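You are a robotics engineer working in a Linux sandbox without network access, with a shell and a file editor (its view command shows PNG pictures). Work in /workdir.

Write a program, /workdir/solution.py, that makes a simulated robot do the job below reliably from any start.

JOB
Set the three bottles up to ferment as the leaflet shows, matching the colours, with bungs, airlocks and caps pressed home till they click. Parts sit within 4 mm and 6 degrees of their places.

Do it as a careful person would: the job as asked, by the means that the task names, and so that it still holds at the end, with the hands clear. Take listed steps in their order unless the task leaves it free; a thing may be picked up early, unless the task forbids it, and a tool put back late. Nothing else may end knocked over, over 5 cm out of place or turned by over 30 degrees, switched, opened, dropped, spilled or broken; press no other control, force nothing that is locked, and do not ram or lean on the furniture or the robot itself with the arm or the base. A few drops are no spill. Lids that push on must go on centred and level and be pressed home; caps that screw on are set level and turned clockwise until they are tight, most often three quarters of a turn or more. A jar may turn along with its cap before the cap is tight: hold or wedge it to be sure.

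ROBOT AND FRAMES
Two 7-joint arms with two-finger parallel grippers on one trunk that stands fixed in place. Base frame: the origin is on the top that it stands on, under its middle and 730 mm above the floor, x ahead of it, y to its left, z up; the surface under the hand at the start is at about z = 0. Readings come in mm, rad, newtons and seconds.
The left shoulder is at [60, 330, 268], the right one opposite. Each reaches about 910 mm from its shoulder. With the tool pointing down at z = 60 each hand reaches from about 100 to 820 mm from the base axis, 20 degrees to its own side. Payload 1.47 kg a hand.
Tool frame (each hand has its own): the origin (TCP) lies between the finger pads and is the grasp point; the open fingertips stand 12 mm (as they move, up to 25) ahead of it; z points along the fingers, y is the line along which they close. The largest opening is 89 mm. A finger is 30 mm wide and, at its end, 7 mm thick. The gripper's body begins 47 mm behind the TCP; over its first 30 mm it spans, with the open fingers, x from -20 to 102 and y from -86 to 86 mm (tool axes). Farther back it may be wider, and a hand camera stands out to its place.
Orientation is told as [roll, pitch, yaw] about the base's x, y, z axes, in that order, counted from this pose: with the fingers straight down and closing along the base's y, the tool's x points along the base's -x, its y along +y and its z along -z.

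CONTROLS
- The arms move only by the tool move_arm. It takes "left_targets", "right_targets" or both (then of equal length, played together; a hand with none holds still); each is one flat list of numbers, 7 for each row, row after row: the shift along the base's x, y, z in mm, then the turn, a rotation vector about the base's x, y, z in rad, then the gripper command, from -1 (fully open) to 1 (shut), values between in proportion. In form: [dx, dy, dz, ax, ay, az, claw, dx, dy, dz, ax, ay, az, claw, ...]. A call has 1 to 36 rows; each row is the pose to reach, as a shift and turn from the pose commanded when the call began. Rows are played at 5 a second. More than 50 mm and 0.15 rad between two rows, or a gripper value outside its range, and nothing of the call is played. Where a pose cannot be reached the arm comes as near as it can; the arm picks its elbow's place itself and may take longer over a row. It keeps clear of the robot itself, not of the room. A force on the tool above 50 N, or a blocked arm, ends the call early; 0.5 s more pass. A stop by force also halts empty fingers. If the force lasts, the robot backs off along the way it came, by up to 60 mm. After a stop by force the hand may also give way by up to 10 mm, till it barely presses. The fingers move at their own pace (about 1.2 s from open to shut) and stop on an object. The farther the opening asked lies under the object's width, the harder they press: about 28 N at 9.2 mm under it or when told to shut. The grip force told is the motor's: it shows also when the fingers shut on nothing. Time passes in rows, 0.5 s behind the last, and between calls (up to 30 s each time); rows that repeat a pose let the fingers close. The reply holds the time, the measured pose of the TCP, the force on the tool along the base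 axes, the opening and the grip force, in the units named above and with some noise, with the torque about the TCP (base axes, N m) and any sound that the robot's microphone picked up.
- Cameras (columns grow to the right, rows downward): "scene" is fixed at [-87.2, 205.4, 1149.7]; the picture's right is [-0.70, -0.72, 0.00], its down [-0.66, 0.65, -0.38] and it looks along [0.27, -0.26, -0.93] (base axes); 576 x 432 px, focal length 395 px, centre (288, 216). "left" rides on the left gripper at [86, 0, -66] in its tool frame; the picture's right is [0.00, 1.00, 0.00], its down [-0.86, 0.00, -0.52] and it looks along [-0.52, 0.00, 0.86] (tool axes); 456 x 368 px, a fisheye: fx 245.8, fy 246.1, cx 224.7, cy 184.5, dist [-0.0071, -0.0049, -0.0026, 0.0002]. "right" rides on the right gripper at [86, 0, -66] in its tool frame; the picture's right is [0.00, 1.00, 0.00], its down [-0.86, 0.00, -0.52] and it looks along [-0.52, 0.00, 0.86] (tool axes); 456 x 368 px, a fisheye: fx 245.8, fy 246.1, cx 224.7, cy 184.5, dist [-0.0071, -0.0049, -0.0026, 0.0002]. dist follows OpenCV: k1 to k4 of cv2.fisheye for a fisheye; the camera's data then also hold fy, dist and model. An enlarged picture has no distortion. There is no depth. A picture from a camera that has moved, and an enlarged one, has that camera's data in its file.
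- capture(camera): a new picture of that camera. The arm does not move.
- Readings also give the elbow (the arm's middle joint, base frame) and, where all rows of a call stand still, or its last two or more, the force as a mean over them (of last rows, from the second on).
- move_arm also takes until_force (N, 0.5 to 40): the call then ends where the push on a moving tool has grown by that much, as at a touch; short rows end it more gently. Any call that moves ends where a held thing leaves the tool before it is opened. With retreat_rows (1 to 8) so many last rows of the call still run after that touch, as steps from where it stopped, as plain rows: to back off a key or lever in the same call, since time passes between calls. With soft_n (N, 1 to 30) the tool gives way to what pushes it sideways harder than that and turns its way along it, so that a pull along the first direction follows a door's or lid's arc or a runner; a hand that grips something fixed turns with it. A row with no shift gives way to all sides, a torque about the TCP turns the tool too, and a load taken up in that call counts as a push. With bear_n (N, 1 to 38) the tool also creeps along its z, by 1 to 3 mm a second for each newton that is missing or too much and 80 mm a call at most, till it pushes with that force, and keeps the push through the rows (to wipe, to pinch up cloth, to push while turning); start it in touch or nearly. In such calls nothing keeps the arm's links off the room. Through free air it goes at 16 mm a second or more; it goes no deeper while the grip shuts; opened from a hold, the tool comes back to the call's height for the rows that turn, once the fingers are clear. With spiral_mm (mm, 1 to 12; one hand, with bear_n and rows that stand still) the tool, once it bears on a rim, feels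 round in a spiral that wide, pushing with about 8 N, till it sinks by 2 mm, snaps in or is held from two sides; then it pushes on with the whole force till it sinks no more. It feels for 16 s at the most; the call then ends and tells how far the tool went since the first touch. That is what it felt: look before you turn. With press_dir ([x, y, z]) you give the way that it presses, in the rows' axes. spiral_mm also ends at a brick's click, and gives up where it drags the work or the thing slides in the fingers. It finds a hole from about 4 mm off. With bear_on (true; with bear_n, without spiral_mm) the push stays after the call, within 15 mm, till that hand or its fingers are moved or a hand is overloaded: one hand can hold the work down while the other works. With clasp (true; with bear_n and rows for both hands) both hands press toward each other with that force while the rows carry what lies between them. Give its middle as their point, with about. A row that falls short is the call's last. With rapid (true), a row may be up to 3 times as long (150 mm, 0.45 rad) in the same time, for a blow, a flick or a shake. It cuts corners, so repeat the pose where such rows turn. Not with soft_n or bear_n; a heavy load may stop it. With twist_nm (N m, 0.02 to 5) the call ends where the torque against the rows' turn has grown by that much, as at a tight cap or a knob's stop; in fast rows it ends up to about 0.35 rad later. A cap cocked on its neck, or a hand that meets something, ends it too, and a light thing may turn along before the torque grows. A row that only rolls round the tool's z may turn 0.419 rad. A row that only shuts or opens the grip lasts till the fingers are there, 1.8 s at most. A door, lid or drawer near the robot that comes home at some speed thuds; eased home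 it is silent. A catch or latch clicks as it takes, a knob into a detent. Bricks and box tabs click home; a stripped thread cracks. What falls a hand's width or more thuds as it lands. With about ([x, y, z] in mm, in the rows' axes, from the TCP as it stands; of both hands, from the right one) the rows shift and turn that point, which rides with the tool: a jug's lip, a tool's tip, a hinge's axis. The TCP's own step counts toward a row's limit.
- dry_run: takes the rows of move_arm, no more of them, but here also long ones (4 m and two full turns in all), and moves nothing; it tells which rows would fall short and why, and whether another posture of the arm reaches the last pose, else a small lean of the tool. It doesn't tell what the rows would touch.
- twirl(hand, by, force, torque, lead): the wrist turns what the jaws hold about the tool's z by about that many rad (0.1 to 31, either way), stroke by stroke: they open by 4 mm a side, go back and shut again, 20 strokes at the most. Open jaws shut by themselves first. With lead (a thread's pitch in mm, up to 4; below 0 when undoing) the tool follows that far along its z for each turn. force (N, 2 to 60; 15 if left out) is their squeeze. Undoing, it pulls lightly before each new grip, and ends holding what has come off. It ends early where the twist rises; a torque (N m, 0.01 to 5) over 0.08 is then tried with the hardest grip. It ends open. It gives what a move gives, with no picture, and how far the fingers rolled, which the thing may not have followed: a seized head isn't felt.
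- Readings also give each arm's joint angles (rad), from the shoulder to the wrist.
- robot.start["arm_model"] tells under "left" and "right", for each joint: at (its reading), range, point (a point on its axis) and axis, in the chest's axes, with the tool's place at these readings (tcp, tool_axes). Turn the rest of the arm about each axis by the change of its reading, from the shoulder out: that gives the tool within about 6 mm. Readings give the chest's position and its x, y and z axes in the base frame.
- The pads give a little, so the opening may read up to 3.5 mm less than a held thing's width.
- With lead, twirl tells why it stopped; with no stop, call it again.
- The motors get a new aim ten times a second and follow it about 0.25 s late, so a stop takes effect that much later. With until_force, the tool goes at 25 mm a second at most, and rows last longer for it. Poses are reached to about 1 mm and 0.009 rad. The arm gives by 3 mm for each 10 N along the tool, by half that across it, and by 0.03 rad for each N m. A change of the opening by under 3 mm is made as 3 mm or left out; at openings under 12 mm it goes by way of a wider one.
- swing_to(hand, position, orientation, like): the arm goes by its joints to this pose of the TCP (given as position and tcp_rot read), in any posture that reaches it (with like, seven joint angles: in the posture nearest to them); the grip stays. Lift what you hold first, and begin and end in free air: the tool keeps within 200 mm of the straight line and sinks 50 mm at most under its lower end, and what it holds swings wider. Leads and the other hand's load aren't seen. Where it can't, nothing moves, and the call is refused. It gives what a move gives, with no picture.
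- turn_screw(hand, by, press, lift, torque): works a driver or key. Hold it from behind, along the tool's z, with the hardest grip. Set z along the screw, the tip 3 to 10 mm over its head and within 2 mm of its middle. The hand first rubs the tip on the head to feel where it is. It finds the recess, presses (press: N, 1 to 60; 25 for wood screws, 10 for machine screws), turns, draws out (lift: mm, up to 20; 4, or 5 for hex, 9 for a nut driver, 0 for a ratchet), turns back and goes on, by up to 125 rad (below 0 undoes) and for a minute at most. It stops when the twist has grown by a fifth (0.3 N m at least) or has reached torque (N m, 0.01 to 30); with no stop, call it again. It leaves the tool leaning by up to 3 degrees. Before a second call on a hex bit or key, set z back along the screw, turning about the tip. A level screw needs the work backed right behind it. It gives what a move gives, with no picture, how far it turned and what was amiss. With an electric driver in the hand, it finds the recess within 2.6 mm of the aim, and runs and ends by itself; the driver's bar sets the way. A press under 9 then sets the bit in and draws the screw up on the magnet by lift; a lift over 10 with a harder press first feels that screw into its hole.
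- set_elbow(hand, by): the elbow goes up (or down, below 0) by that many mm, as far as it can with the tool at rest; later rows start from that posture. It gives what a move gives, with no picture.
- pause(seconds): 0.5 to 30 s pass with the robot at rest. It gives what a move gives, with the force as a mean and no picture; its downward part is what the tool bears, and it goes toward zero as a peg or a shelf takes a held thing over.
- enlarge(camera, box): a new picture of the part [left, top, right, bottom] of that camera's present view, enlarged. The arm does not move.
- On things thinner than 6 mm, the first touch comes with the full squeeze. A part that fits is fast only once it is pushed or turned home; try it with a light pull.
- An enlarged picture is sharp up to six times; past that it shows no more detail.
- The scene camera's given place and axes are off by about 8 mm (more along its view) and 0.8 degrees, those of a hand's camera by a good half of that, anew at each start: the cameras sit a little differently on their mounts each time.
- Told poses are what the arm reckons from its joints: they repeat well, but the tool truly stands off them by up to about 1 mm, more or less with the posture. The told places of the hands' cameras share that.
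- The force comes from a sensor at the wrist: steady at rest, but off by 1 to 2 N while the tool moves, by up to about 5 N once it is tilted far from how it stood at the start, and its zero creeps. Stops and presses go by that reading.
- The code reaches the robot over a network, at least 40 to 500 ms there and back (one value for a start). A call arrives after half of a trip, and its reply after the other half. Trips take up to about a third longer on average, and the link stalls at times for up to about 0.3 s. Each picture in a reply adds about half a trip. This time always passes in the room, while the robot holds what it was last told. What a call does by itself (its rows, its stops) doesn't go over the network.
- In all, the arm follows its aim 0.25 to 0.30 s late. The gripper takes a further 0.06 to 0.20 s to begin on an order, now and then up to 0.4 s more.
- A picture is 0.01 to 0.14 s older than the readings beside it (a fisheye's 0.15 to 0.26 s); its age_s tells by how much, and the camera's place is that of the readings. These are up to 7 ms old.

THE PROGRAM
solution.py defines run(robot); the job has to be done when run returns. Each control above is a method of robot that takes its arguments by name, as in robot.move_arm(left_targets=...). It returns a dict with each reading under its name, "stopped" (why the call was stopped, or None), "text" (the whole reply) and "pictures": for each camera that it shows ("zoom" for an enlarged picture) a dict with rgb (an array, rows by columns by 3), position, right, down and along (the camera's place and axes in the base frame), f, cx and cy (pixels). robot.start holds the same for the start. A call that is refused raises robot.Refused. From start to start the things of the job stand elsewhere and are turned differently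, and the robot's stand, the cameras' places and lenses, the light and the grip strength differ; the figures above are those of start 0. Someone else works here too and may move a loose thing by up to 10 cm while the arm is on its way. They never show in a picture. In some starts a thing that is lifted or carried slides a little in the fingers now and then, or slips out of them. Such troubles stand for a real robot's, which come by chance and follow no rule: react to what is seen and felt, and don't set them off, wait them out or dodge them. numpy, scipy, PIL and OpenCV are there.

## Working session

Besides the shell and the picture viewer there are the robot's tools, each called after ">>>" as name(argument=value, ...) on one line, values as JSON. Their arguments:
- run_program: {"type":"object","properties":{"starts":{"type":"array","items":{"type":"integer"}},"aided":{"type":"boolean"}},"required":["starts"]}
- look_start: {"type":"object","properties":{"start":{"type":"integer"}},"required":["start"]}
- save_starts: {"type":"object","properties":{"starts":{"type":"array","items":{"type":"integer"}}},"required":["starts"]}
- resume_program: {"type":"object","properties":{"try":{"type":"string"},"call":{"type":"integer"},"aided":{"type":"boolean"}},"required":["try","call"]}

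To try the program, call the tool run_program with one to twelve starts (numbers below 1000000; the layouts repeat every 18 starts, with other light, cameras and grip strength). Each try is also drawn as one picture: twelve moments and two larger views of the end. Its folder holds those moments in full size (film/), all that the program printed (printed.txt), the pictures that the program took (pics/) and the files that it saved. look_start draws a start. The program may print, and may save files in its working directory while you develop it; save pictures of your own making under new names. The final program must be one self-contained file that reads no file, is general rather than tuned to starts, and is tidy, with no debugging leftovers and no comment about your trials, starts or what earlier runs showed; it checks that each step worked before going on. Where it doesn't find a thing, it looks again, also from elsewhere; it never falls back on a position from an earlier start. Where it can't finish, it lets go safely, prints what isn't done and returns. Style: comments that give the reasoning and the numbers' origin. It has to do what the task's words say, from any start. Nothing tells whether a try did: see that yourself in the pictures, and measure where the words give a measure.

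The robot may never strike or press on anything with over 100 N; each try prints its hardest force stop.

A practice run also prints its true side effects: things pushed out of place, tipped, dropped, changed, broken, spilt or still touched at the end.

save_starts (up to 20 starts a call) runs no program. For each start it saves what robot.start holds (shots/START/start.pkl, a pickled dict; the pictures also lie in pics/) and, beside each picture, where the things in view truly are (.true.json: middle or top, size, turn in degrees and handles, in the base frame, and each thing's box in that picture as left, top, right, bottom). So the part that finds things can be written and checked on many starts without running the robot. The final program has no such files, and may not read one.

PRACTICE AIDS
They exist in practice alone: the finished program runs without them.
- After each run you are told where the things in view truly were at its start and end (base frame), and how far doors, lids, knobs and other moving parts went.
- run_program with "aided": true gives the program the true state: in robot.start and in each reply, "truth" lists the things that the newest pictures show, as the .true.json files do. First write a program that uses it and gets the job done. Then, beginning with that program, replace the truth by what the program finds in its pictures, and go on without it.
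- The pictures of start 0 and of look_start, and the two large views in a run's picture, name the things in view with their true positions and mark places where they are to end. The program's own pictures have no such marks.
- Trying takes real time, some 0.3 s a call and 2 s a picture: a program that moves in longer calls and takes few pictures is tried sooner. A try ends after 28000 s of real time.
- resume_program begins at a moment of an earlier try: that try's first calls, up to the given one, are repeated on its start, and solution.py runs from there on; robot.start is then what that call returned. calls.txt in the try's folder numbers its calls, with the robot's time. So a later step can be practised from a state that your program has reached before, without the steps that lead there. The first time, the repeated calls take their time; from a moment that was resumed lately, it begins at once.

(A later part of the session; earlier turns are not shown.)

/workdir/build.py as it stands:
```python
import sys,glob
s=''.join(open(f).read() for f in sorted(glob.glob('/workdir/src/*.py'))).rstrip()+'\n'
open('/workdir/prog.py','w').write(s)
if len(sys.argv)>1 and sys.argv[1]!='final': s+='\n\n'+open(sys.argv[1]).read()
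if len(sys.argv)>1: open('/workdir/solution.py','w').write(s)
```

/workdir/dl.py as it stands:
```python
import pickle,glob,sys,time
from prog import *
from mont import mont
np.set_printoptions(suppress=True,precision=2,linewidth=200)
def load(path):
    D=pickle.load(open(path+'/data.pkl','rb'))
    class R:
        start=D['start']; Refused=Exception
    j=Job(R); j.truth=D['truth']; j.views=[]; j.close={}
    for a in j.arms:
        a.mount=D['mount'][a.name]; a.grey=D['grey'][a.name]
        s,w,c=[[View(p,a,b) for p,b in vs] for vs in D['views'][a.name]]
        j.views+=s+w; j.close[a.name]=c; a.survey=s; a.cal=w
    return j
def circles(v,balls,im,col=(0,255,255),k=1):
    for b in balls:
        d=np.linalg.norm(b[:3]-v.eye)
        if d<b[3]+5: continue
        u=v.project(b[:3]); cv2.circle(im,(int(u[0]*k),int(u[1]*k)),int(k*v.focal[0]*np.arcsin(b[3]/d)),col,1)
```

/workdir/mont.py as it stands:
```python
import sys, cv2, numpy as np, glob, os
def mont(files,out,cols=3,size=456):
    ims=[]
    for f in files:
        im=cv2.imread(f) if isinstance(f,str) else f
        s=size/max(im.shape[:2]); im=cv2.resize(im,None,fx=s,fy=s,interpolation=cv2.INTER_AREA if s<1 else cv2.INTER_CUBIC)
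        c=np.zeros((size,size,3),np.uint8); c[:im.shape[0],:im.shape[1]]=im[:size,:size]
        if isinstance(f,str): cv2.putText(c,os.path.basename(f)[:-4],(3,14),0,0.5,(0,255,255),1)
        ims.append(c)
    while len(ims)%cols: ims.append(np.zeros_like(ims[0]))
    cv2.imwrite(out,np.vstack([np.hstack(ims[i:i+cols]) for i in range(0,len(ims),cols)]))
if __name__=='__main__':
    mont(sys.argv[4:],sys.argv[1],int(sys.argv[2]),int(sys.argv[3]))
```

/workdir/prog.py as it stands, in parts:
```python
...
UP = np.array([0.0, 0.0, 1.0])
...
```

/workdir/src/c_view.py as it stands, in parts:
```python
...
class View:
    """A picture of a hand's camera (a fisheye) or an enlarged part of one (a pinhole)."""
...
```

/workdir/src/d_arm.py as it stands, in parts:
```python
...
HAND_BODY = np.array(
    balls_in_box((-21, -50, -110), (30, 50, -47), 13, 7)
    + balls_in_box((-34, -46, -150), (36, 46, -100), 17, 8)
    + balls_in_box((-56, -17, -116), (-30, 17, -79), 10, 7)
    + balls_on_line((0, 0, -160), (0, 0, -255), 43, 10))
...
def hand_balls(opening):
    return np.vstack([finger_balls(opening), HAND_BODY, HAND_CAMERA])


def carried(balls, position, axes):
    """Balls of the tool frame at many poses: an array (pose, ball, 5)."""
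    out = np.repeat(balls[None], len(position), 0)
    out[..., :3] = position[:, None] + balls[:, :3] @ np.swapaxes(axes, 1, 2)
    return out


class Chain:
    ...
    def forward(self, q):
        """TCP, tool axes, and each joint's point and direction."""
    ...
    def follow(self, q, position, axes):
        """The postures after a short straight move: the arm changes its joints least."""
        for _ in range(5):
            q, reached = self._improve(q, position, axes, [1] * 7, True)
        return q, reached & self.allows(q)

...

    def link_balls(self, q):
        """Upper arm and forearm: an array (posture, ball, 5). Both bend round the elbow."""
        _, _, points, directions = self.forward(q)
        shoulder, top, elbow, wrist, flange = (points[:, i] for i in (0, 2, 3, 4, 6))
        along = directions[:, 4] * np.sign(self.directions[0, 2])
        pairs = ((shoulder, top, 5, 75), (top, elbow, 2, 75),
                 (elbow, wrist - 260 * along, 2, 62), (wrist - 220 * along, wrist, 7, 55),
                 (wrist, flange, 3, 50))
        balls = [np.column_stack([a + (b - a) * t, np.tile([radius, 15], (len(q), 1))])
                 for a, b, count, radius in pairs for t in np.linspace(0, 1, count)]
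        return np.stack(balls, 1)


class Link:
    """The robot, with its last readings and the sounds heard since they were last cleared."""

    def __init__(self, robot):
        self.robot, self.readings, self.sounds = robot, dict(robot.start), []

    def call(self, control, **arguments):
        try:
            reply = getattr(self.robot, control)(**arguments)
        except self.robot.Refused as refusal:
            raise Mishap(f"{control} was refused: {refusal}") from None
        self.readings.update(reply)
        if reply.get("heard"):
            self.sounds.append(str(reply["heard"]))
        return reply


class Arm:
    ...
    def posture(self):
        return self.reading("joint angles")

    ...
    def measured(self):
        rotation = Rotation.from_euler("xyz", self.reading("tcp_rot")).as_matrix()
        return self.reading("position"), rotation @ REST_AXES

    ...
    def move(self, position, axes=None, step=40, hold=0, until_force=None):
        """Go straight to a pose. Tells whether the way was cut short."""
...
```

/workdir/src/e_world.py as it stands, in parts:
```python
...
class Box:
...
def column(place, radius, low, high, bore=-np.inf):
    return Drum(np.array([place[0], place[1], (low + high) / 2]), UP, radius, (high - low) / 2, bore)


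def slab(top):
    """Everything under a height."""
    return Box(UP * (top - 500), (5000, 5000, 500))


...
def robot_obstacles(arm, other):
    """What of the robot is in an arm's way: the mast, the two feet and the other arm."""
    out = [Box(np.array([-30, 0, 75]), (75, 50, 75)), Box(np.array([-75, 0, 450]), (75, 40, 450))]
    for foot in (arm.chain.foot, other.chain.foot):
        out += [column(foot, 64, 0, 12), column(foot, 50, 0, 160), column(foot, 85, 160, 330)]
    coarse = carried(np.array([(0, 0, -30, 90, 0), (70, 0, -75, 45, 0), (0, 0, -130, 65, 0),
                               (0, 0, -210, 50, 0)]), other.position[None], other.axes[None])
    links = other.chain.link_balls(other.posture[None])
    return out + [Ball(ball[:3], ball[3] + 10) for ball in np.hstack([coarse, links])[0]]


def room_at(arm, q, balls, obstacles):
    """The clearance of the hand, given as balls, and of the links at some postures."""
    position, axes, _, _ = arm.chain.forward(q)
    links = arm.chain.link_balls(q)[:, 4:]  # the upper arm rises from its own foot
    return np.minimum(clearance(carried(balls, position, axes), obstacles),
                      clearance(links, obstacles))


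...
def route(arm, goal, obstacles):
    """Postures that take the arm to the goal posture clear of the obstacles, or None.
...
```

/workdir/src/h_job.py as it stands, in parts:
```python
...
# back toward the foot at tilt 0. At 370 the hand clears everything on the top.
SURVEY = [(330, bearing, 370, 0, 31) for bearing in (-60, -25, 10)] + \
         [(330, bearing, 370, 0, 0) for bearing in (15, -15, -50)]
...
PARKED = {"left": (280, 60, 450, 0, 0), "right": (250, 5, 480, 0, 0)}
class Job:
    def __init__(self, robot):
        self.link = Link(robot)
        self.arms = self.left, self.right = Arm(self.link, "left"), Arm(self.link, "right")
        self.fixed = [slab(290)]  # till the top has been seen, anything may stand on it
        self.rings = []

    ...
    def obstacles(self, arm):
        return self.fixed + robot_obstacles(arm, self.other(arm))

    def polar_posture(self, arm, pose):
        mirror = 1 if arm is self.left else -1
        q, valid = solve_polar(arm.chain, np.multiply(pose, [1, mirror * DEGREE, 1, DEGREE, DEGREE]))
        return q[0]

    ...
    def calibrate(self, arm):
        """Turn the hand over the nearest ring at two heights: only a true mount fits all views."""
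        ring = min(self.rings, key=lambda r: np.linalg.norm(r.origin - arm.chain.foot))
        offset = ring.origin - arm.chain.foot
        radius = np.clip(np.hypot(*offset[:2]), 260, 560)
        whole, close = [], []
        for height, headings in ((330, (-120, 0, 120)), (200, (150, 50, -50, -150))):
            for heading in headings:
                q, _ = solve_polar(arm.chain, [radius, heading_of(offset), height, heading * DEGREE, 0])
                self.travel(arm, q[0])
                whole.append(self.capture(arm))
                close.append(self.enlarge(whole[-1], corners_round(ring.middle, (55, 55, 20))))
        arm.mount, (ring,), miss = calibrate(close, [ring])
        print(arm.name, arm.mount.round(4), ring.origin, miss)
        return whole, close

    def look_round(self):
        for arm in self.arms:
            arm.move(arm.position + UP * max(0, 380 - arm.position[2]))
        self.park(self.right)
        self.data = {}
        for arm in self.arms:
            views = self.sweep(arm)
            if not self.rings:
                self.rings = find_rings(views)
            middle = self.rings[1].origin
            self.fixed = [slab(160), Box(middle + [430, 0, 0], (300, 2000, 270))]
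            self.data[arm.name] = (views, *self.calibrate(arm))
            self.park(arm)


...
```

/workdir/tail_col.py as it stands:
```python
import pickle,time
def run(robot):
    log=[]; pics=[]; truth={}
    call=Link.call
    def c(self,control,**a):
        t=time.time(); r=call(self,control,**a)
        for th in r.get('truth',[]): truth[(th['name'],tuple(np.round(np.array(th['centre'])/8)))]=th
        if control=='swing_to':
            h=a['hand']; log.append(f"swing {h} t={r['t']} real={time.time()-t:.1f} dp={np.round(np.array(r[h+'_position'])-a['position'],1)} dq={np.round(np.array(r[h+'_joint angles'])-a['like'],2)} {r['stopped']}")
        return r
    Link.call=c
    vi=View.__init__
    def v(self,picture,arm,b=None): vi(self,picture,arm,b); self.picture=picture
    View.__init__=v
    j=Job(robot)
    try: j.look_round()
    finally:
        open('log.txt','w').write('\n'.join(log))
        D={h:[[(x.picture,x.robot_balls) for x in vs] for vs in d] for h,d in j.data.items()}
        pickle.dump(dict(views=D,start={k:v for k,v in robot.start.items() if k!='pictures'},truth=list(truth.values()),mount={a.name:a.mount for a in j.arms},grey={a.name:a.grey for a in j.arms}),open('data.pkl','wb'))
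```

View /workdir/v/a.png

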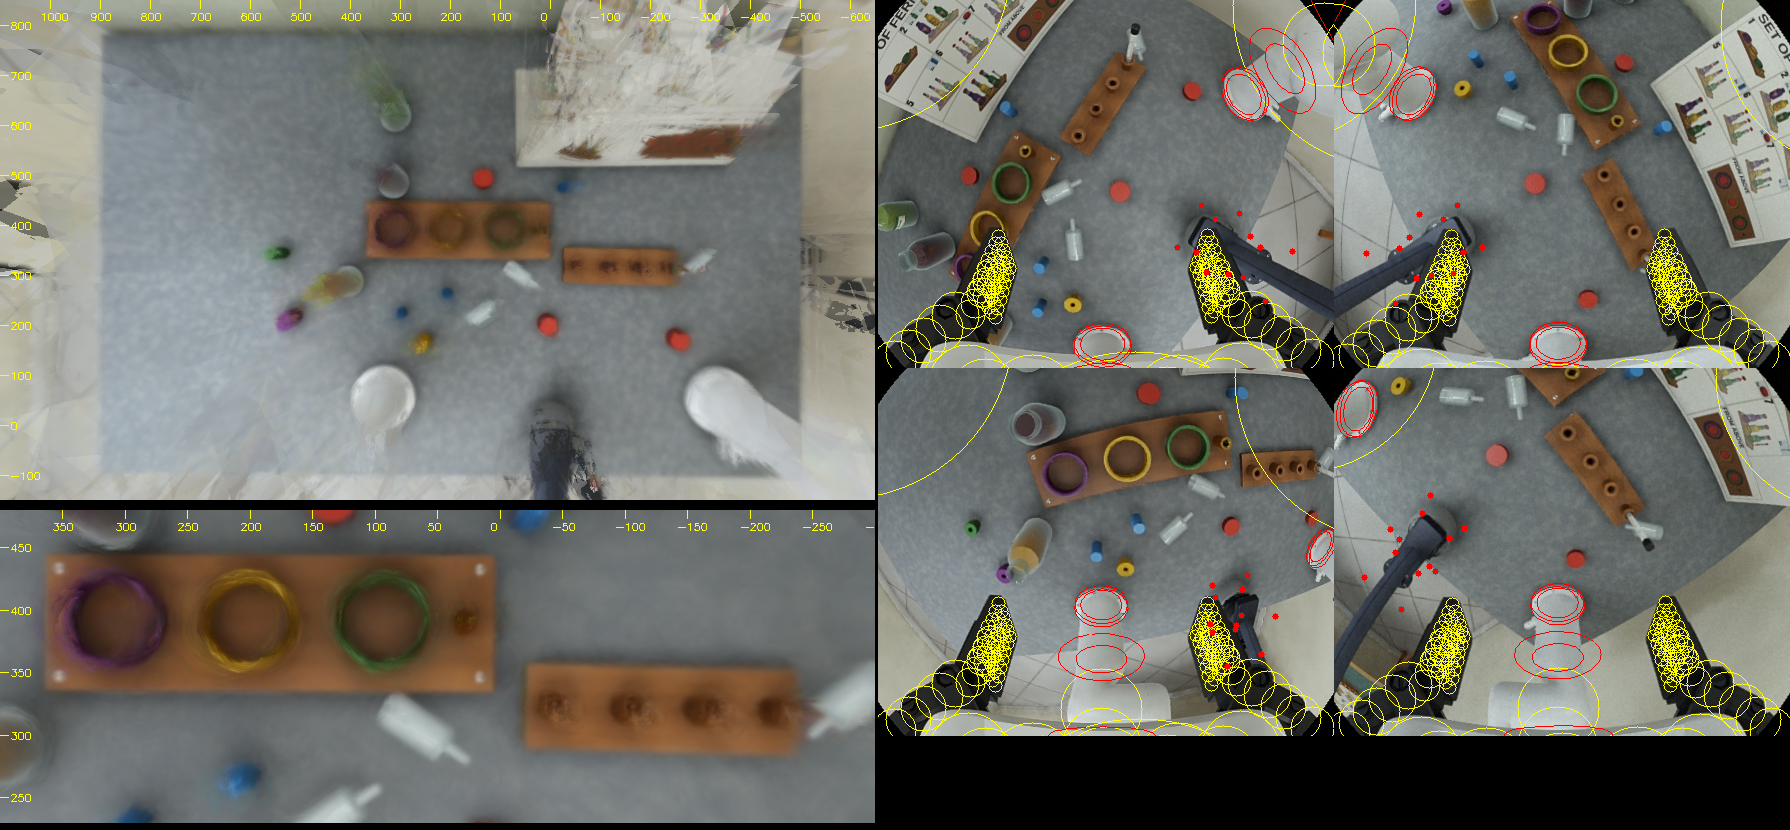

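```bash
cd /workdir && python3 - <<'EOF'
s=open('src/d_arm.py').read()
a=s.index('    def link_balls'); b=s.index('class Link:')
s=s[:a]+'''    def link_balls(self, q):
        """Upper arm, forearm and wrist: an array (posture, ball, 5).

        The links are about 46 mm in radius, and step aside at the shoulder, the elbow and
        the wrist, along those joints' axes.
        """
        _, _, points, directions = self.forward(q)
        mirror = np.sign(self.directions[0, 2])
        shoulder, top, elbow, wrist, flange = (points[:, i] for i in (0, 2, 3, 4, 6))
        upper, fore = directions[:, 2] * mirror, directions[:, 4] * mirror
        aside = [directions[:, i] * mirror * step for i, step in ((1, 85), (3, -80), (5, 65))]
        corners = [shoulder, shoulder + aside[0], shoulder + aside[0] + 110 * upper,
                   top - 110 * upper, top - 50 * upper, elbow, elbow + aside[1],
                   wrist - 270 * fore + aside[1], wrist - 210 * fore, wrist - 160 * fore,
                   wrist - 110 * fore, wrist - 60 * fore + aside[2], wrist + aside[2], wrist,
                   flange + (wrist - flange) * 0.0]
        halfway = [(a + b) / 2 for a, b in zip(corners, corners[1:])]
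        centres = np.stack([c for pair in zip(corners, halfway) for c in pair], 1)
        return np.dstack([centres, np.tile([48.0, 12.0], (*centres.shape[:2], 1))])


'''+s[b:]
open('src/d_arm.py','w').write(s)
EOF
python3 build.py && cat > t1.py <<'EOF'
from dl import *
ims=[]
for s in (0,8,11,17):
    S=pickle.load(open(f'shots/{s}/start.pkl','rb'))
    class R:
        start=S; Refused=Exception
    j=Job(R); v=View(S['pictures']['scene'],j.left); im=cv2.resize(v.rgb[...,::-1],None,fx=1.4,fy=1.4)
    for a in j.arms:
        circles(v,a.chain.link_balls(a.posture[None])[0],im,(255,0,0),1.4); p,A=a.measured()
        circles(v,carried(HAND_BODY[-4:],p[None],A[None])[0],im,(0,0,255),1.4)
    ims.append(im)
cv2.imwrite('v/a.png',np.vstack([np.hstack(ims[:2]),np.hstack(ims[2:])]))
EOF
python3 t1.py && echo ok
```

```text
ok
```

View /workdir/v/a.png

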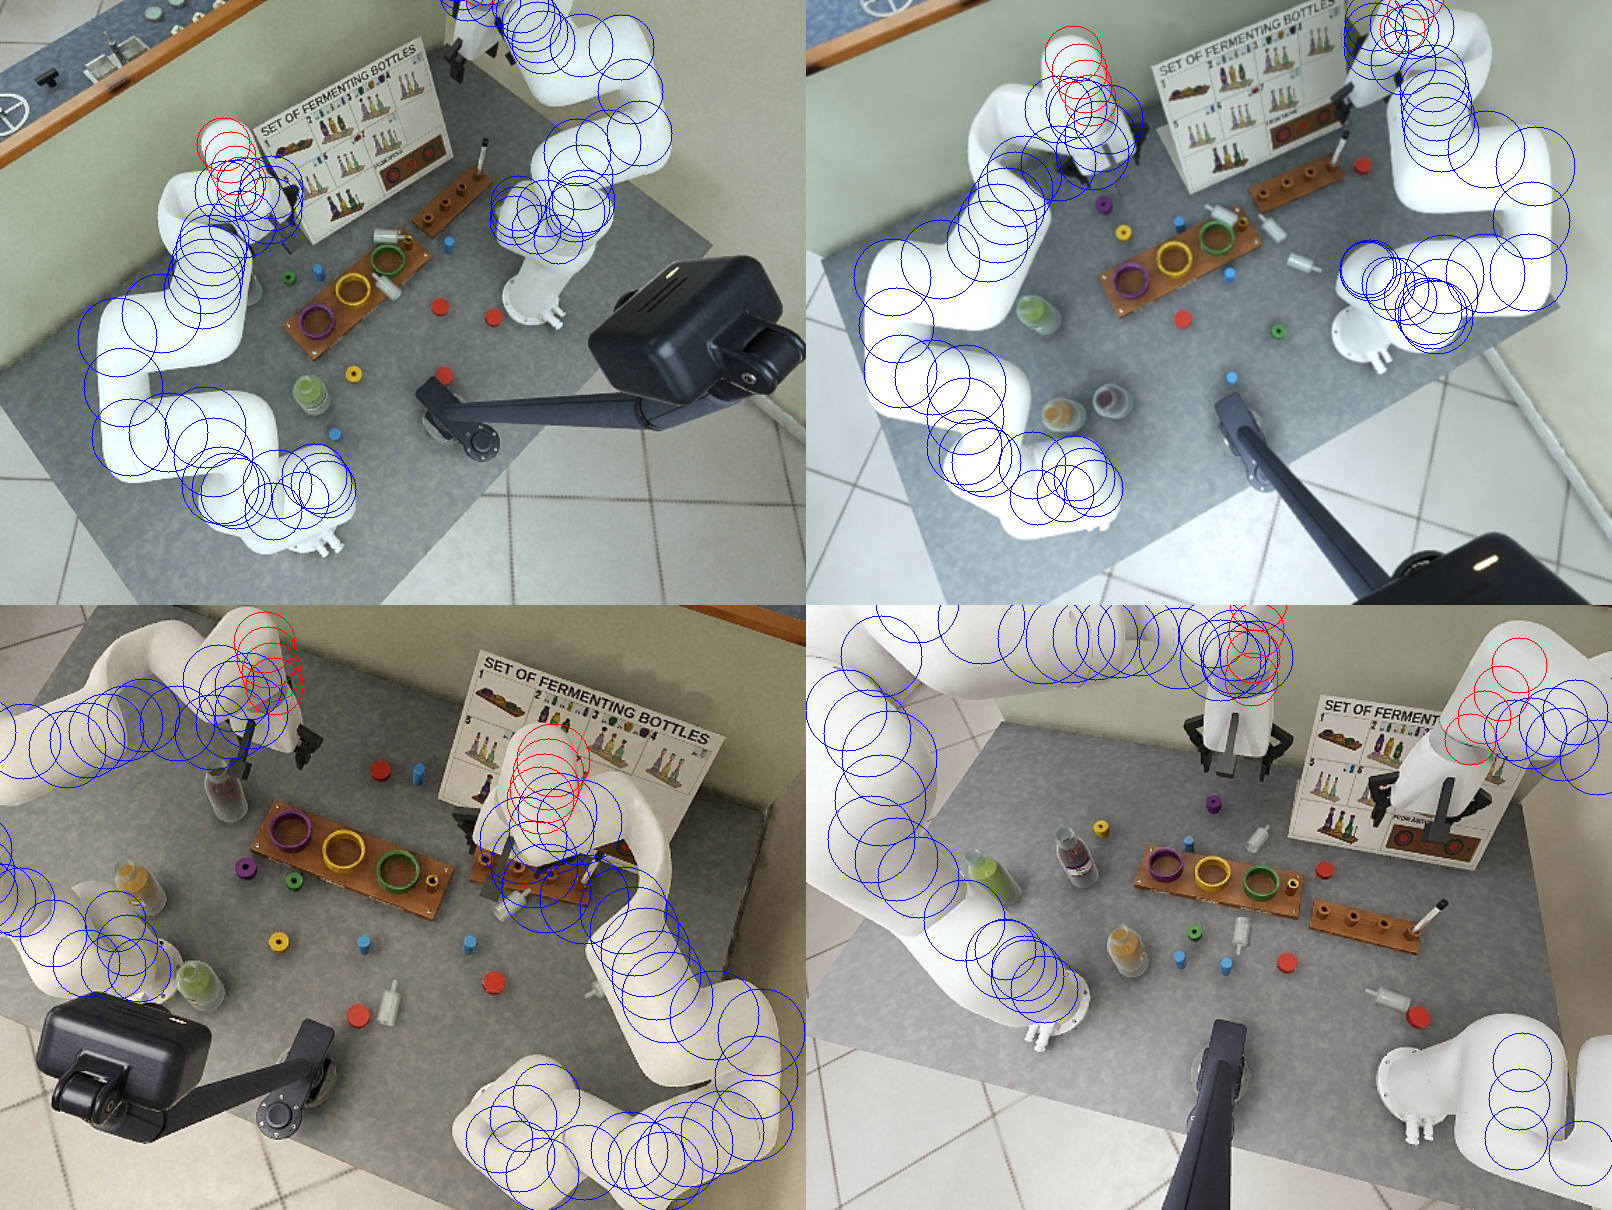

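```bash
cd /workdir && python3 - <<'EOF'
s=open('src/d_arm.py').read()
a=s.index('        aside = ['); b=s.index('class Link:')
s=s[:a]+'''        aside = [directions[:, i] * mirror * step for i, step in ((1, 85), (3, -80), (5, -68))]
        corners = [shoulder, shoulder + aside[0], shoulder + aside[0] + 110 * upper,
                   top - 130 * upper, top - 40 * upper, elbow, elbow + aside[1],
                   wrist - 280 * fore + aside[1], wrist - 260 * fore, wrist - 180 * fore,
                   wrist - 110 * fore, wrist - 70 * fore + aside[2], wrist + aside[2], wrist,
                   flange]
        centres = [c for a, b in zip(corners, corners[1:]) for c in (a, (a + b) / 2)]
        return np.dstack([np.stack(centres, 1), np.tile([48.0, 12.0], (len(q), len(centres), 1))])


'''+s[b:]
open('src/d_arm.py','w').write(s)
s=open('src/e_world.py').read()
s=s.replace("links = arm.chain.link_balls(q)[:, 4:]  # the upper arm rises from its own foot","links = arm.chain.link_balls(q)[:, 9:]  # from the elbow on: the rest rises from the foot")
s=s.replace("column(foot, 50, 0, 160), column(foot, 85, 160, 330)]","column(foot, 48, 0, 315)]")
open('src/e_world.py','w').write(s)
s=open('src/h_job.py').read()
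a=s.index('SURVEY = ['); b=s.index('PARKED')
s=s[:a]+'''SURVEY = [(400, -60, 360, 0, 25), (340, -25, 370, 0, 31), (340, 5, 370, 0, 31),
          (330, 10, 370, 0, 0), (330, -20, 370, 0, 0), (350, -55, 370, 0, 0)]
OUTER_SURVEY = [(340, 40, 370, 0, 31), (330, 55, 370, 0, 0)]  # no wall stands on the left
'''+s[b:]
s=s.replace("self.fixed = [slab(290)]  # till the top has been seen, anything may stand on it","self.fixed = [slab(290), Box(np.array([0, -1060, 0]), (2000, 500, 2000))]")
s=s.replace("self.fixed = [slab(160), Box(","self.fixed = [slab(160), self.fixed[1], Box(").replace('''        print(arm.name, arm.mount.round(4), ring.origin, miss)\n''','''        print(arm.name, ring.origin.round(1), round(miss, 2))\n''')
s=s.replace('''        for arm in self.arms:
            arm.move(arm.position + UP * max(0, 380 - arm.position[2]))
''','''        for arm in self.arms:
            arm.move(arm.position + UP * max(0, 380 - arm.position[2]))
''')
open('src/h_job.py','w').write(s)
EOF
python3 build.py tail_col.py && cat > t1.py <<'EOF'
from dl import *
for s in range(18):
    S=pickle.load(open(f'shots/{s}/start.pkl','rb'))
    class R:
        start=S; Refused=Exception
    j=Job(R); out=[]
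    def setq(a,q):
        p,A,_,_=a.chain.forward(q[None]); a.position,a.axes=p[0],A[0]; j.link.readings[a.name+'_joint angles']=q
    for a in j.arms: setq(a,a.chain.follow(a.posture[None],(a.position*[1,1,0]+UP*380)[None],a.axes[None])[0][0])
    for a,poses in ((j.right,[PARKED['right']]),(j.left,SURVEY+OUTER_SURVEY+[PARKED['left']]),(j.right,SURVEY+[PARKED['right']])):
        for pose in poses:
            q=j.polar_posture(a,pose); r=route(a,q,j.obstacles(a)); out.append('%s/%d'%(None if r is None else len(r),room_at(a,q[None],hand_balls(89),j.obstacles(a))[0])); setq(a,q)
    if s<2 or 'None' in str(out): print(s,*out)
EOF
python3 t1.py
```

```text
0 1/30 1/30 1/30 1/30 1/30 1/30 1/30 2/30 1/30 1/30 2/22 2/13 1/30 1/30 1/30 1/30 2/30
1 1/30 1/30 1/30 1/30 1/30 1/30 1/30 2/30 1/30 1/30 2/22 2/13 1/30 1/30 1/30 1/30 2/30
```

>>> run_program(starts=[108,109,110,111,112,113,114,115,116], aided=true)

```text
start 108: the program ran to its end; ended at 118 s after 110 calls; force stops 0; side effects: none; picture: runs/015_start108/film.png
truly, at the start (base frame, mm): plum wine bottle middle [511.0, 117.0, 75.0], turned 16.0 degrees; airlock float middle [276.0, -287.0, 24.0], turned 114.0 degrees; cider bottle middle [562.0, 345.0, 75.0], turned 63.0 degrees; airlock float middle [132.0, 186.0, 24.0], turned -118.0 degrees; gooseberry wine bottle middle [220.0, 167.0, 75.0], turned -90.0 degrees; airlock float middle [429.0, -25.0, 24.0], turned 80.0 degrees; thermometer middle [362.0, -478.0, 84.0], turned -88.0 degrees; purple bung middle [294.0, 287.0, 15.0], turned -39.0 degrees; airlock middle [245.0, -476.0, 16.0], turned -13.0 degrees; dust cap middle [186.0, -169.0, 8.0], turned 47.0 degrees; yellow bung middle [201.0, 75.0, 15.0], turned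 17.0 degrees; airlock middle [302.0, -110.0, 34.0], turned 88.0 degrees; dust cap middle [69.0, -62.0, 8.0], turned 95.0 degrees; green bung middle [467.0, 31.0, 15.0], turned -120.0 degrees; airlock middle [381.0, -204.0, 34.0], turned -78.0 degrees; dust cap middle [85.0, -237.0, 8.0], turned -38.0 degrees
truly, at the end (base frame, mm): plum wine bottle middle [511.0, 117.0, 75.0], turned 16.0 degrees; airlock float middle [276.0, -287.0, 24.0], turned 114.0 degrees; cider bottle middle [562.0, 345.0, 75.0], turned 63.0 degrees; airlock float middle [132.0, 186.0, 24.0], turned -118.0 degrees; gooseberry wine bottle middle [220.0, 167.0, 75.0], turned -90.0 degrees; airlock float middle [429.0, -25.0, 24.0], turned 80.0 degrees; thermometer middle [362.0, -478.0, 84.0], turned -88.0 degrees; purple bung middle [294.0, 287.0, 15.0], turned -39.0 degrees; airlock middle [245.0, -476.0, 16.0], turned -13.0 degrees; dust cap middle [186.0, -169.0, 8.0], turned 47.0 degrees; yellow bung middle [201.0, 75.0, 15.0], turned 17.0 degrees; airlock middle [302.0, -110.0, 34.0], turned 88.0 degrees; dust cap middle [69.0, -62.0, 8.0], turned 95.0 degrees; green bung middle [467.0, 31.0, 15.0], turned -120.0 degrees; airlock middle [381.0, -204.0, 34.0], turned -78.0 degrees; dust cap middle [85.0, -237.0, 8.0], turned -38.0 degrees
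left [340.3  55.   19. ] 0.1
right [ 339.  -155.6   19. ] 0.11

start 109: the program ran to its end; ended at 132 s after 110 calls; force stops 0; side effects: none; picture: runs/015_start109/film.png
truly, at the start (base frame, mm): plum wine bottle middle [359.0, 355.0, 75.0], turned 2.0 degrees; airlock float middle [142.0, 115.0, 24.0], turned -32.0 degrees; cider bottle middle [582.0, 205.0, 75.0], turned 68.0 degrees; airlock float middle [321.0, 97.0, 24.0], turned 76.0 degrees; gooseberry wine bottle middle [341.0, 526.0, 75.0], turned 56.0 degrees; airlock float middle [501.0, 160.0, 24.0], turned 153.0 degrees; thermometer middle [381.0, -341.0, 84.0], turned -94.0 degrees; purple bung middle [239.0, 404.0, 15.0], turned 14.0 degrees; airlock middle [436.0, -378.0, 16.0], turned -30.0 degrees; dust cap middle [482.0, -135.0, 8.0], turned -4.0 degrees; yellow bung middle [279.0, -86.0, 15.0], turned -29.0 degrees; airlock middle [453.0, -113.0, 16.0], turned 139.0 degrees; dust cap middle [224.0, -228.0, 8.0], turned -120.0 degrees; green bung middle [588.0, 396.0, 15.0], turned 164.0 degrees; airlock middle [187.0, -5.0, 16.0], turned -34.0 degrees; dust cap middle [208.0, -331.0, 8.0], turned -79.0 degrees
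truly, at the end (base frame, mm): plum wine bottle middle [359.0, 355.0, 75.0], turned 2.0 degrees; airlock float middle [142.0, 115.0, 24.0], turned -32.0 degrees; cider bottle middle [582.0, 205.0, 75.0], turned 68.0 degrees; airlock float middle [321.0, 97.0, 24.0], turned 76.0 degrees; gooseberry wine bottle middle [341.0, 526.0, 75.0], turned 56.0 degrees; airlock float middle [501.0, 160.0, 24.0], turned 153.0 degrees; thermometer middle [381.0, -341.0, 84.0], turned -94.0 degrees; purple bung middle [239.0, 404.0, 15.0], turned 14.0 degrees; airlock middle [436.0, -378.0, 16.0], turned -30.0 degrees; dust cap middle [482.0, -135.0, 8.0], turned -4.0 degrees; yellow bung middle [279.0, -86.0, 15.0], turned -29.0 degrees; airlock middle [453.0, -113.0, 16.0], turned 139.0 degrees; dust cap middle [224.0, -228.0, 8.0], turned -120.0 degrees; green bung middle [588.0, 396.0, 15.0], turned 164.0 degrees; airlock middle [187.0, -5.0, 16.0], turned -34.0 degrees; dust cap middle [208.0, -331.0, 8.0], turned -79.0 degrees
left [390.  205.5  19. ] 0.09
right [390.1  -5.4  19. ] 0.09

start 110: the program ran to its end; ended at 138 s after 108 calls; force stops 0; side effects: none; picture: runs/015_start110/film.png
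truly, at the start (base frame, mm): plum wine bottle middle [431.0, 366.0, 75.0], turned -141.0 degrees; airlock float middle [486.0, -19.0, 24.0], turned -95.0 degrees; cider bottle middle [189.0, 364.0, 75.0], turned 104.0 degrees; airlock float middle [583.0, -36.0, 24.0], turned -97.0 degrees; gooseberry wine bottle middle [344.0, 233.0, 75.0], turned -101.0 degrees; airlock float middle [282.0, -113.0, 24.0], turned -69.0 degrees; thermometer middle [457.0, -439.0, 84.0], turned -80.0 degrees; purple bung middle [280.0, 92.0, 15.0], turned -180.0 degrees; airlock middle [315.0, -301.0, 16.0], turned 2.0 degrees; dust cap middle [246.0, -175.0, 8.0], turned 35.0 degrees; yellow bung middle [478.0, 72.0, 15.0], turned 102.0 degrees; airlock middle [336.0, 9.0, 34.0], turned -24.0 degrees; dust cap middle [214.0, -417.0, 8.0], turned -80.0 degrees; green bung middle [221.0, 218.0, 15.0], turned 176.0 degrees; airlock middle [481.0, -80.0, 16.0], turned 148.0 degrees; dust cap middle [298.0, -435.0, 8.0], turned -121.0 degrees
truly, at the end (base frame, mm): plum wine bottle middle [431.0, 366.0, 75.0], turned -141.0 degrees; airlock float middle [486.0, -19.0, 24.0], turned -95.0 degrees; cider bottle middle [189.0, 364.0, 75.0], turned 104.0 degrees; airlock float middle [583.0, -36.0, 24.0], turned -97.0 degrees; gooseberry wine bottle middle [344.0, 233.0, 75.0], turned -101.0 degrees; airlock float middle [282.0, -113.0, 24.0], turned -69.0 degrees; thermometer middle [457.0, -439.0, 84.0], turned -80.0 degrees; purple bung middle [280.0, 92.0, 15.0], turned -180.0 degrees; airlock middle [315.0, -301.0, 16.0], turned 2.0 degrees; dust cap middle [246.0, -175.0, 8.0], turned 35.0 degrees; yellow bung middle [478.0, 72.0, 15.0], turned 102.0 degrees; airlock middle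 [336.0, 9.0, 34.0], turned -24.0 degrees; dust cap middle [214.0, -417.0, 8.0], turned -80.0 degrees; green bung middle [221.0, 218.0, 15.0], turned 176.0 degrees; airlock middle [481.0, -80.0, 16.0], turned 148.0 degrees; dust cap middle [298.0, -435.0, 8.0], turned -121.0 degrees
left [389.4 104.7  19. ] 0.1
right [ 389.9 -105.9   19. ] 0.1

start 111: the program ran to its end; ended at 120 s after 111 calls; force stops 0; side effects: none; picture: runs/015_start111/film.png
truly, at the start (base frame, mm): plum wine bottle middle [497.0, 466.0, 75.0], turned -53.0 degrees; airlock float middle [480.0, 81.0, 24.0], turned 23.0 degrees; cider bottle middle [265.0, 339.0, 75.0], turned 0.0 degrees; airlock float middle [179.0, -29.0, 24.0], turned -4.0 degrees; gooseberry wine bottle middle [168.0, 465.0, 75.0], turned 95.0 degrees; airlock float middle [161.0, 249.0, 24.0], turned -52.0 degrees; thermometer middle [383.0, -268.0, 84.0], turned -81.0 degrees; purple bung middle [263.0, 249.0, 15.0], turned -26.0 degrees; airlock middle [185.0, 90.0, 16.0], turned -115.0 degrees; dust cap middle [475.0, -82.0, 8.0], turned 151.0 degrees; yellow bung middle [150.0, 150.0, 15.0], turned 95.0 degrees; airlock middle [440.0, -255.0, 16.0], turned -136.0 degrees; dust cap middle [235.0, -59.0, 8.0], turned 40.0 degrees; green bung middle [268.0, 577.0, 15.0], turned -57.0 degrees; airlock middle [477.0, -141.0, 16.0], turned -37.0 degrees; dust cap middle [117.0, -202.0, 8.0], turned 2.0 degrees
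truly, at the end (base frame, mm): plum wine bottle middle [497.0, 466.0, 75.0], turned -53.0 degrees; airlock float middle [480.0, 81.0, 24.0], turned 23.0 degrees; cider bottle middle [265.0, 339.0, 75.0], turned 0.0 degrees; airlock float middle [179.0, -29.0, 24.0], turned -4.0 degrees; gooseberry wine bottle middle [168.0, 465.0, 75.0], turned 95.0 degrees; airlock float middle [161.0, 249.0, 24.0], turned -52.0 degrees; thermometer middle [383.0, -268.0, 84.0], turned -81.0 degrees; purple bung middle [263.0, 249.0, 15.0], turned -26.0 degrees; airlock middle [185.0, 90.0, 16.0], turned -115.0 degrees; dust cap middle [475.0, -82.0, 8.0], turned 151.0 degrees; yellow bung middle [150.0, 150.0, 15.0], turned 95.0 degrees; airlock middle [440.0, -255.0, 16.0], turned -136.0 degrees; dust cap middle [235.0, -59.0, 8.0], turned 40.0 degrees; green bung middle [268.0, 577.0, 15.0], turned -57.0 degrees; airlock middle [477.0, -141.0, 16.0], turned -37.0 degrees; dust cap middle [117.0, -202.0, 8.0], turned 2.0 degrees
left [390.1 304.6  19. ] 0.1
right [389.6  95.2  19. ] 0.08

start 112: the program ran to its end; ended at 130 s after 111 calls; force stops 0; side effects: none; picture: runs/015_start112/film.png
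truly, at the start (base frame, mm): plum wine bottle middle [190.0, 403.0, 75.0], turned 1.0 degrees; airlock float middle [49.0, 101.0, 24.0], turned -137.0 degrees; cider bottle middle [464.0, 193.0, 75.0], turned 132.0 degrees; airlock float middle [161.0, 124.0, 24.0], turned 58.0 degrees; gooseberry wine bottle middle [406.0, 87.0, 75.0], turned 43.0 degrees; airlock float middle [178.0, -316.0, 24.0], turned 162.0 degrees; thermometer middle [320.0, -430.0, 84.0], turned -86.0 degrees; purple bung middle [114.0, 209.0, 15.0], turned -46.0 degrees; airlock middle [394.0, -27.0, 16.0], turned -12.0 degrees; dust cap middle [77.0, -216.0, 8.0], turned 125.0 degrees; yellow bung middle [107.0, 35.0, 15.0], turned 23.0 degrees; airlock middle [149.0, -236.0, 16.0], turned -38.0 degrees; dust cap middle [222.0, -455.0, 8.0], turned -68.0 degrees; green bung middle [183.0, 38.0, 15.0], turned -97.0 degrees; airlock middle [427.0, -397.0, 16.0], turned -176.0 degrees; dust cap middle [395.0, -295.0, 8.0], turned -169.0 degrees
truly, at the end (base frame, mm): plum wine bottle middle [190.0, 403.0, 75.0], turned 1.0 degrees; airlock float middle [49.0, 101.0, 24.0], turned -137.0 degrees; cider bottle middle [464.0, 193.0, 75.0], turned 132.0 degrees; airlock float middle [161.0, 124.0, 24.0], turned 58.0 degrees; gooseberry wine bottle middle [406.0, 87.0, 75.0], turned 43.0 degrees; airlock float middle [178.0, -316.0, 24.0], turned 162.0 degrees; thermometer middle [320.0, -430.0, 84.0], turned -86.0 degrees; purple bung middle [114.0, 209.0, 15.0], turned -46.0 degrees; airlock middle [394.0, -27.0, 16.0], turned -12.0 degrees; dust cap middle [77.0, -216.0, 8.0], turned 125.0 degrees; yellow bung middle [107.0, 35.0, 15.0], turned 23.0 degrees; airlock middle [149.0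, -236.0, 16.0], turned -38.0 degrees; dust cap middle [222.0, -455.0, 8.0], turned -68.0 degrees; green bung middle [183.0, 38.0, 15.0], turned -97.0 degrees; airlock middle [427.0, -397.0, 16.0], turned -176.0 degrees; dust cap middle [395.0, -295.0, 8.0], turned -169.0 degrees
left [290.3 104.6  19. ] 0.13
right [ 289.8 -104.3   19. ] 0.08

start 113: the program ran to its end; ended at 136 s after 108 calls; force stops 0; side effects: none; picture: runs/015_start113/film.png
truly, at the start (base frame, mm): plum wine bottle middle [531.0, 393.0, 75.0], turned -102.0 degrees; airlock float middle [492.0, -38.0, 24.0], turned 33.0 degrees; cider bottle middle [287.0, 200.0, 75.0], turned -99.0 degrees; airlock float middle [296.0, -166.0, 24.0], turned -15.0 degrees; gooseberry wine bottle middle [301.0, 329.0, 75.0], turned 115.0 degrees; airlock float middle [297.0, 102.0, 24.0], turned 58.0 degrees; thermometer middle [380.0, -425.0, 84.0], turned -90.0 degrees; purple bung middle [404.0, 214.0, 15.0], turned 87.0 degrees; airlock middle [469.0, -237.0, 16.0], turned -144.0 degrees; dust cap middle [500.0, -115.0, 8.0], turned -47.0 degrees; yellow bung middle [258.0, -54.0, 15.0], turned -126.0 degrees; airlock middle [492.0, -335.0, 16.0], turned -33.0 degrees; dust cap middle [453.0, -306.0, 8.0], turned -73.0 degrees; green bung middle [176.0, -45.0, 15.0], turned 7.0 degrees; airlock middle [247.0, -305.0, 16.0], turned 67.0 degrees; dust cap middle [266.0, -403.0, 8.0], turned 122.0 degrees
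truly, at the end (base frame, mm): plum wine bottle middle [531.0, 393.0, 75.0], turned -102.0 degrees; airlock float middle [492.0, -38.0, 24.0], turned 33.0 degrees; cider bottle middle [287.0, 200.0, 75.0], turned -99.0 degrees; airlock float middle [296.0, -166.0, 24.0], turned -15.0 degrees; gooseberry wine bottle middle [301.0, 329.0, 75.0], turned 115.0 degrees; airlock float middle [297.0, 102.0, 24.0], turned 58.0 degrees; thermometer middle [380.0, -425.0, 84.0], turned -90.0 degrees; purple bung middle [404.0, 214.0, 15.0], turned 87.0 degrees; airlock middle [469.0, -237.0, 16.0], turned -144.0 degrees; dust cap middle [500.0, -115.0, 8.0], turned -47.0 degrees; yellow bung middle [258.0, -54.0, 15.0], turned -126.0 degrees; airlock middle [492.0, -335.0, 16.0], turned -33.0 degrees; dust cap middle [453.0, -306.0, 8.0], turned -73.0 degrees; green bung middle [176.0, -45.0, 15.0], turned 7.0 degrees; airlock middle [247.0, -305.0, 16.0], turned 67.0 degrees; dust cap middle [266.0, -403.0, 8.0], turned 122.0 degrees
left [389.9 105.   19. ] 0.11
right [ 389.  -105.7   19. ] 0.08

start 114: the program ran to its end; ended at 129 s after 109 calls; force stops 0; side effects: none; picture: runs/015_start114/film.png
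truly, at the start (base frame, mm): plum wine bottle middle [426.0, 446.0, 75.0], turned -178.0 degrees; airlock float middle [194.0, -96.0, 24.0], turned 53.0 degrees; cider bottle middle [481.0, 323.0, 75.0], turned -93.0 degrees; airlock float middle [181.0, 111.0, 24.0], turned -18.0 degrees; gooseberry wine bottle middle [648.0, 274.0, 75.0], turned 87.0 degrees; airlock float middle [260.0, 179.0, 24.0], turned 163.0 degrees; thermometer middle [457.0, -351.0, 84.0], turned -74.0 degrees; purple bung middle [527.0, 221.0, 15.0], turned 156.0 degrees; airlock middle [155.0, -146.0, 16.0], turned -134.0 degrees; dust cap middle [222.0, 7.0, 8.0], turned -156.0 degrees; yellow bung middle [490.0, 19.0, 15.0], turned 116.0 degrees; airlock middle [335.0, -172.0, 16.0], turned -144.0 degrees; dust cap middle [293.0, -154.0, 8.0], turned 52.0 degrees; green bung middle [195.0, 271.0, 15.0], turned 163.0 degrees; airlock middle [464.0, -166.0, 16.0], turned 73.0 degrees; dust cap middle [249.0, 127.0, 8.0], turned -100.0 degrees
truly, at the end (base frame, mm): plum wine bottle middle [426.0, 446.0, 75.0], turned -178.0 degrees; airlock float middle [194.0, -96.0, 24.0], turned 53.0 degrees; cider bottle middle [481.0, 323.0, 75.0], turned -93.0 degrees; airlock float middle [181.0, 111.0, 24.0], turned -18.0 degrees; gooseberry wine bottle middle [648.0, 274.0, 75.0], turned 87.0 degrees; airlock float middle [260.0, 179.0, 24.0], turned 163.0 degrees; thermometer middle [457.0, -351.0, 84.0], turned -74.0 degrees; purple bung middle [527.0, 221.0, 15.0], turned 156.0 degrees; airlock middle [155.0, -146.0, 16.0], turned -134.0 degrees; dust cap middle [222.0, 7.0, 8.0], turned -156.0 degrees; yellow bung middle [490.0, 19.0, 15.0], turned 116.0 degrees; airlock middle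 [335.0, -172.0, 16.0], turned -144.0 degrees; dust cap middle [293.0, -154.0, 8.0], turned 52.0 degrees; green bung middle [195.0, 271.0, 15.0], turned 163.0 degrees; airlock middle [464.0, -166.0, 16.0], turned 73.0 degrees; dust cap middle [249.0, 127.0, 8.0], turned -100.0 degrees
left [390.1 205.7  19. ] 0.09
right [390.  -6.  19.] 0.09

start 115: the program ran to its end; ended at 150 s after 108 calls; force stops 0; side effects: none; picture: runs/015_start115/film.png
truly, at the start (base frame, mm): plum wine bottle middle [566.0, 128.0, 75.0], turned 35.0 degrees; airlock float middle [171.0, -273.0, 24.0], turned -42.0 degrees; cider bottle middle [166.0, 127.0, 75.0], turned 178.0 degrees; airlock float middle [294.0, 149.0, 24.0], turned 178.0 degrees; gooseberry wine bottle middle [596.0, 259.0, 75.0], turned -58.0 degrees; airlock float middle [284.0, -351.0, 24.0], turned 70.0 degrees; thermometer middle [364.0, -447.0, 84.0], turned -90.0 degrees; purple bung middle [268.0, 350.0, 15.0], turned -166.0 degrees; airlock middle [206.0, -354.0, 31.0], turned 34.0 degrees; dust cap middle [494.0, -114.0, 8.0], turned 3.0 degrees; yellow bung middle [154.0, -84.0, 15.0], turned 87.0 degrees; airlock middle [500.0, -36.0, 16.0], turned -57.0 degrees; dust cap middle [476.0, -299.0, 8.0], turned 13.0 degrees; green bung middle [575.0, 12.0, 15.0], turned 151.0 degrees; airlock middle [402.0, -99.0, 57.0], turned 136.0 degrees; dust cap middle [197.0, -361.0, 8.0], turned 35.0 degrees
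truly, at the end (base frame, mm): plum wine bottle middle [566.0, 128.0, 75.0], turned 35.0 degrees; airlock float middle [171.0, -273.0, 24.0], turned -42.0 degrees; cider bottle middle [166.0, 127.0, 75.0], turned 178.0 degrees; airlock float middle [294.0, 149.0, 24.0], turned 178.0 degrees; gooseberry wine bottle middle [596.0, 259.0, 75.0], turned -58.0 degrees; airlock float middle [284.0, -351.0, 24.0], turned 70.0 degrees; thermometer middle [364.0, -447.0, 84.0], turned -90.0 degrees; purple bung middle [268.0, 350.0, 15.0], turned -166.0 degrees; airlock middle [206.0, -354.0, 31.0], turned 34.0 degrees; dust cap middle [494.0, -114.0, 8.0], turned 3.0 degrees; yellow bung middle [154.0, -84.0, 15.0], turned 87.0 degrees; airlock middle [500.0, -36.0, 16.0], turned -57.0 degrees; dust cap middle [476.0, -299.0, 8.0], turned 13.0 degrees; green bung middle [575.0, 12.0, 15.0], turned 151.0 degrees; airlock middle [402.0, -99.0, 57.0], turned 136.0 degrees; dust cap middle [197.0, -361.0, 8.0], turned 35.0 degrees
left [389.2 105.1  19. ] 0.12
right [ 390.5 -105.8   19. ] 0.1

start 116: the program ran to its end; ended at 118 s after 109 calls; force stops 0; side effects: none; picture: runs/015_start116/film.png
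truly, at the start (base frame, mm): plum wine bottle middle [175.0, 197.0, 75.0], turned -166.0 degrees; airlock float middle [460.0, -99.0, 24.0], turned 135.0 degrees; cider bottle middle [197.0, 294.0, 75.0], turned 151.0 degrees; airlock float middle [303.0, -140.0, 24.0], turned -44.0 degrees; gooseberry wine bottle middle [408.0, 256.0, 75.0], turned -150.0 degrees; thermometer middle [426.0, -480.0, 84.0], turned -93.0 degrees; purple bung middle [586.0, 30.0, 15.0], turned -54.0 degrees; airlock middle [249.0, -300.0, 16.0], turned -49.0 degrees; dust cap middle [269.0, -6.0, 8.0], turned 173.0 degrees; yellow bung middle [502.0, 20.0, 15.0], turned -26.0 degrees; airlock middle [439.0, -190.0, 33.0], turned 121.0 degrees; dust cap middle [395.0, -549.0, 8.0], turned -17.0 degrees; green bung middle [145.0, -171.0, 15.0], turned 89.0 degrees; airlock middle [363.0, -279.0, 16.0], turned -77.0 degrees; dust cap middle [182.0, -442.0, 8.0], turned -8.0 degrees; airlock rack middle [431.0, -390.0, 19.0], turned -93.0 degrees
truly, at the end (base frame, mm): plum wine bottle middle [175.0, 197.0, 75.0], turned -166.0 degrees; airlock float middle [460.0, -99.0, 24.0], turned 135.0 degrees; cider bottle middle [197.0, 294.0, 75.0], turned 151.0 degrees; airlock float middle [303.0, -140.0, 24.0], turned -44.0 degrees; gooseberry wine bottle middle [408.0, 256.0, 75.0], turned -150.0 degrees; airlock float middle [106.0, -36.0, 24.0], turned 150.0 degrees; thermometer middle [426.0, -480.0, 84.0], turned -93.0 degrees; purple bung middle [586.0, 30.0, 15.0], turned -54.0 degrees; airlock middle [249.0, -300.0, 16.0], turned -49.0 degrees; dust cap middle [269.0, -6.0, 8.0], turned 173.0 degrees; yellow bung middle [502.0, 20.0, 15.0], turned -26.0 degrees; airlock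 middle [439.0, -190.0, 33.0], turned 121.0 degrees; dust cap middle [395.0, -549.0, 8.0], turned -17.0 degrees; green bung middle [145.0, -171.0, 15.0], turned 89.0 degrees; airlock middle [363.0, -279.0, 16.0], turned -77.0 degrees; dust cap middle [182.0, -442.0, 8.0], turned -8.0 degrees
left [390.3  55.2  19. ] 0.11
right [ 389.9 -155.3   19. ] 0.15
```

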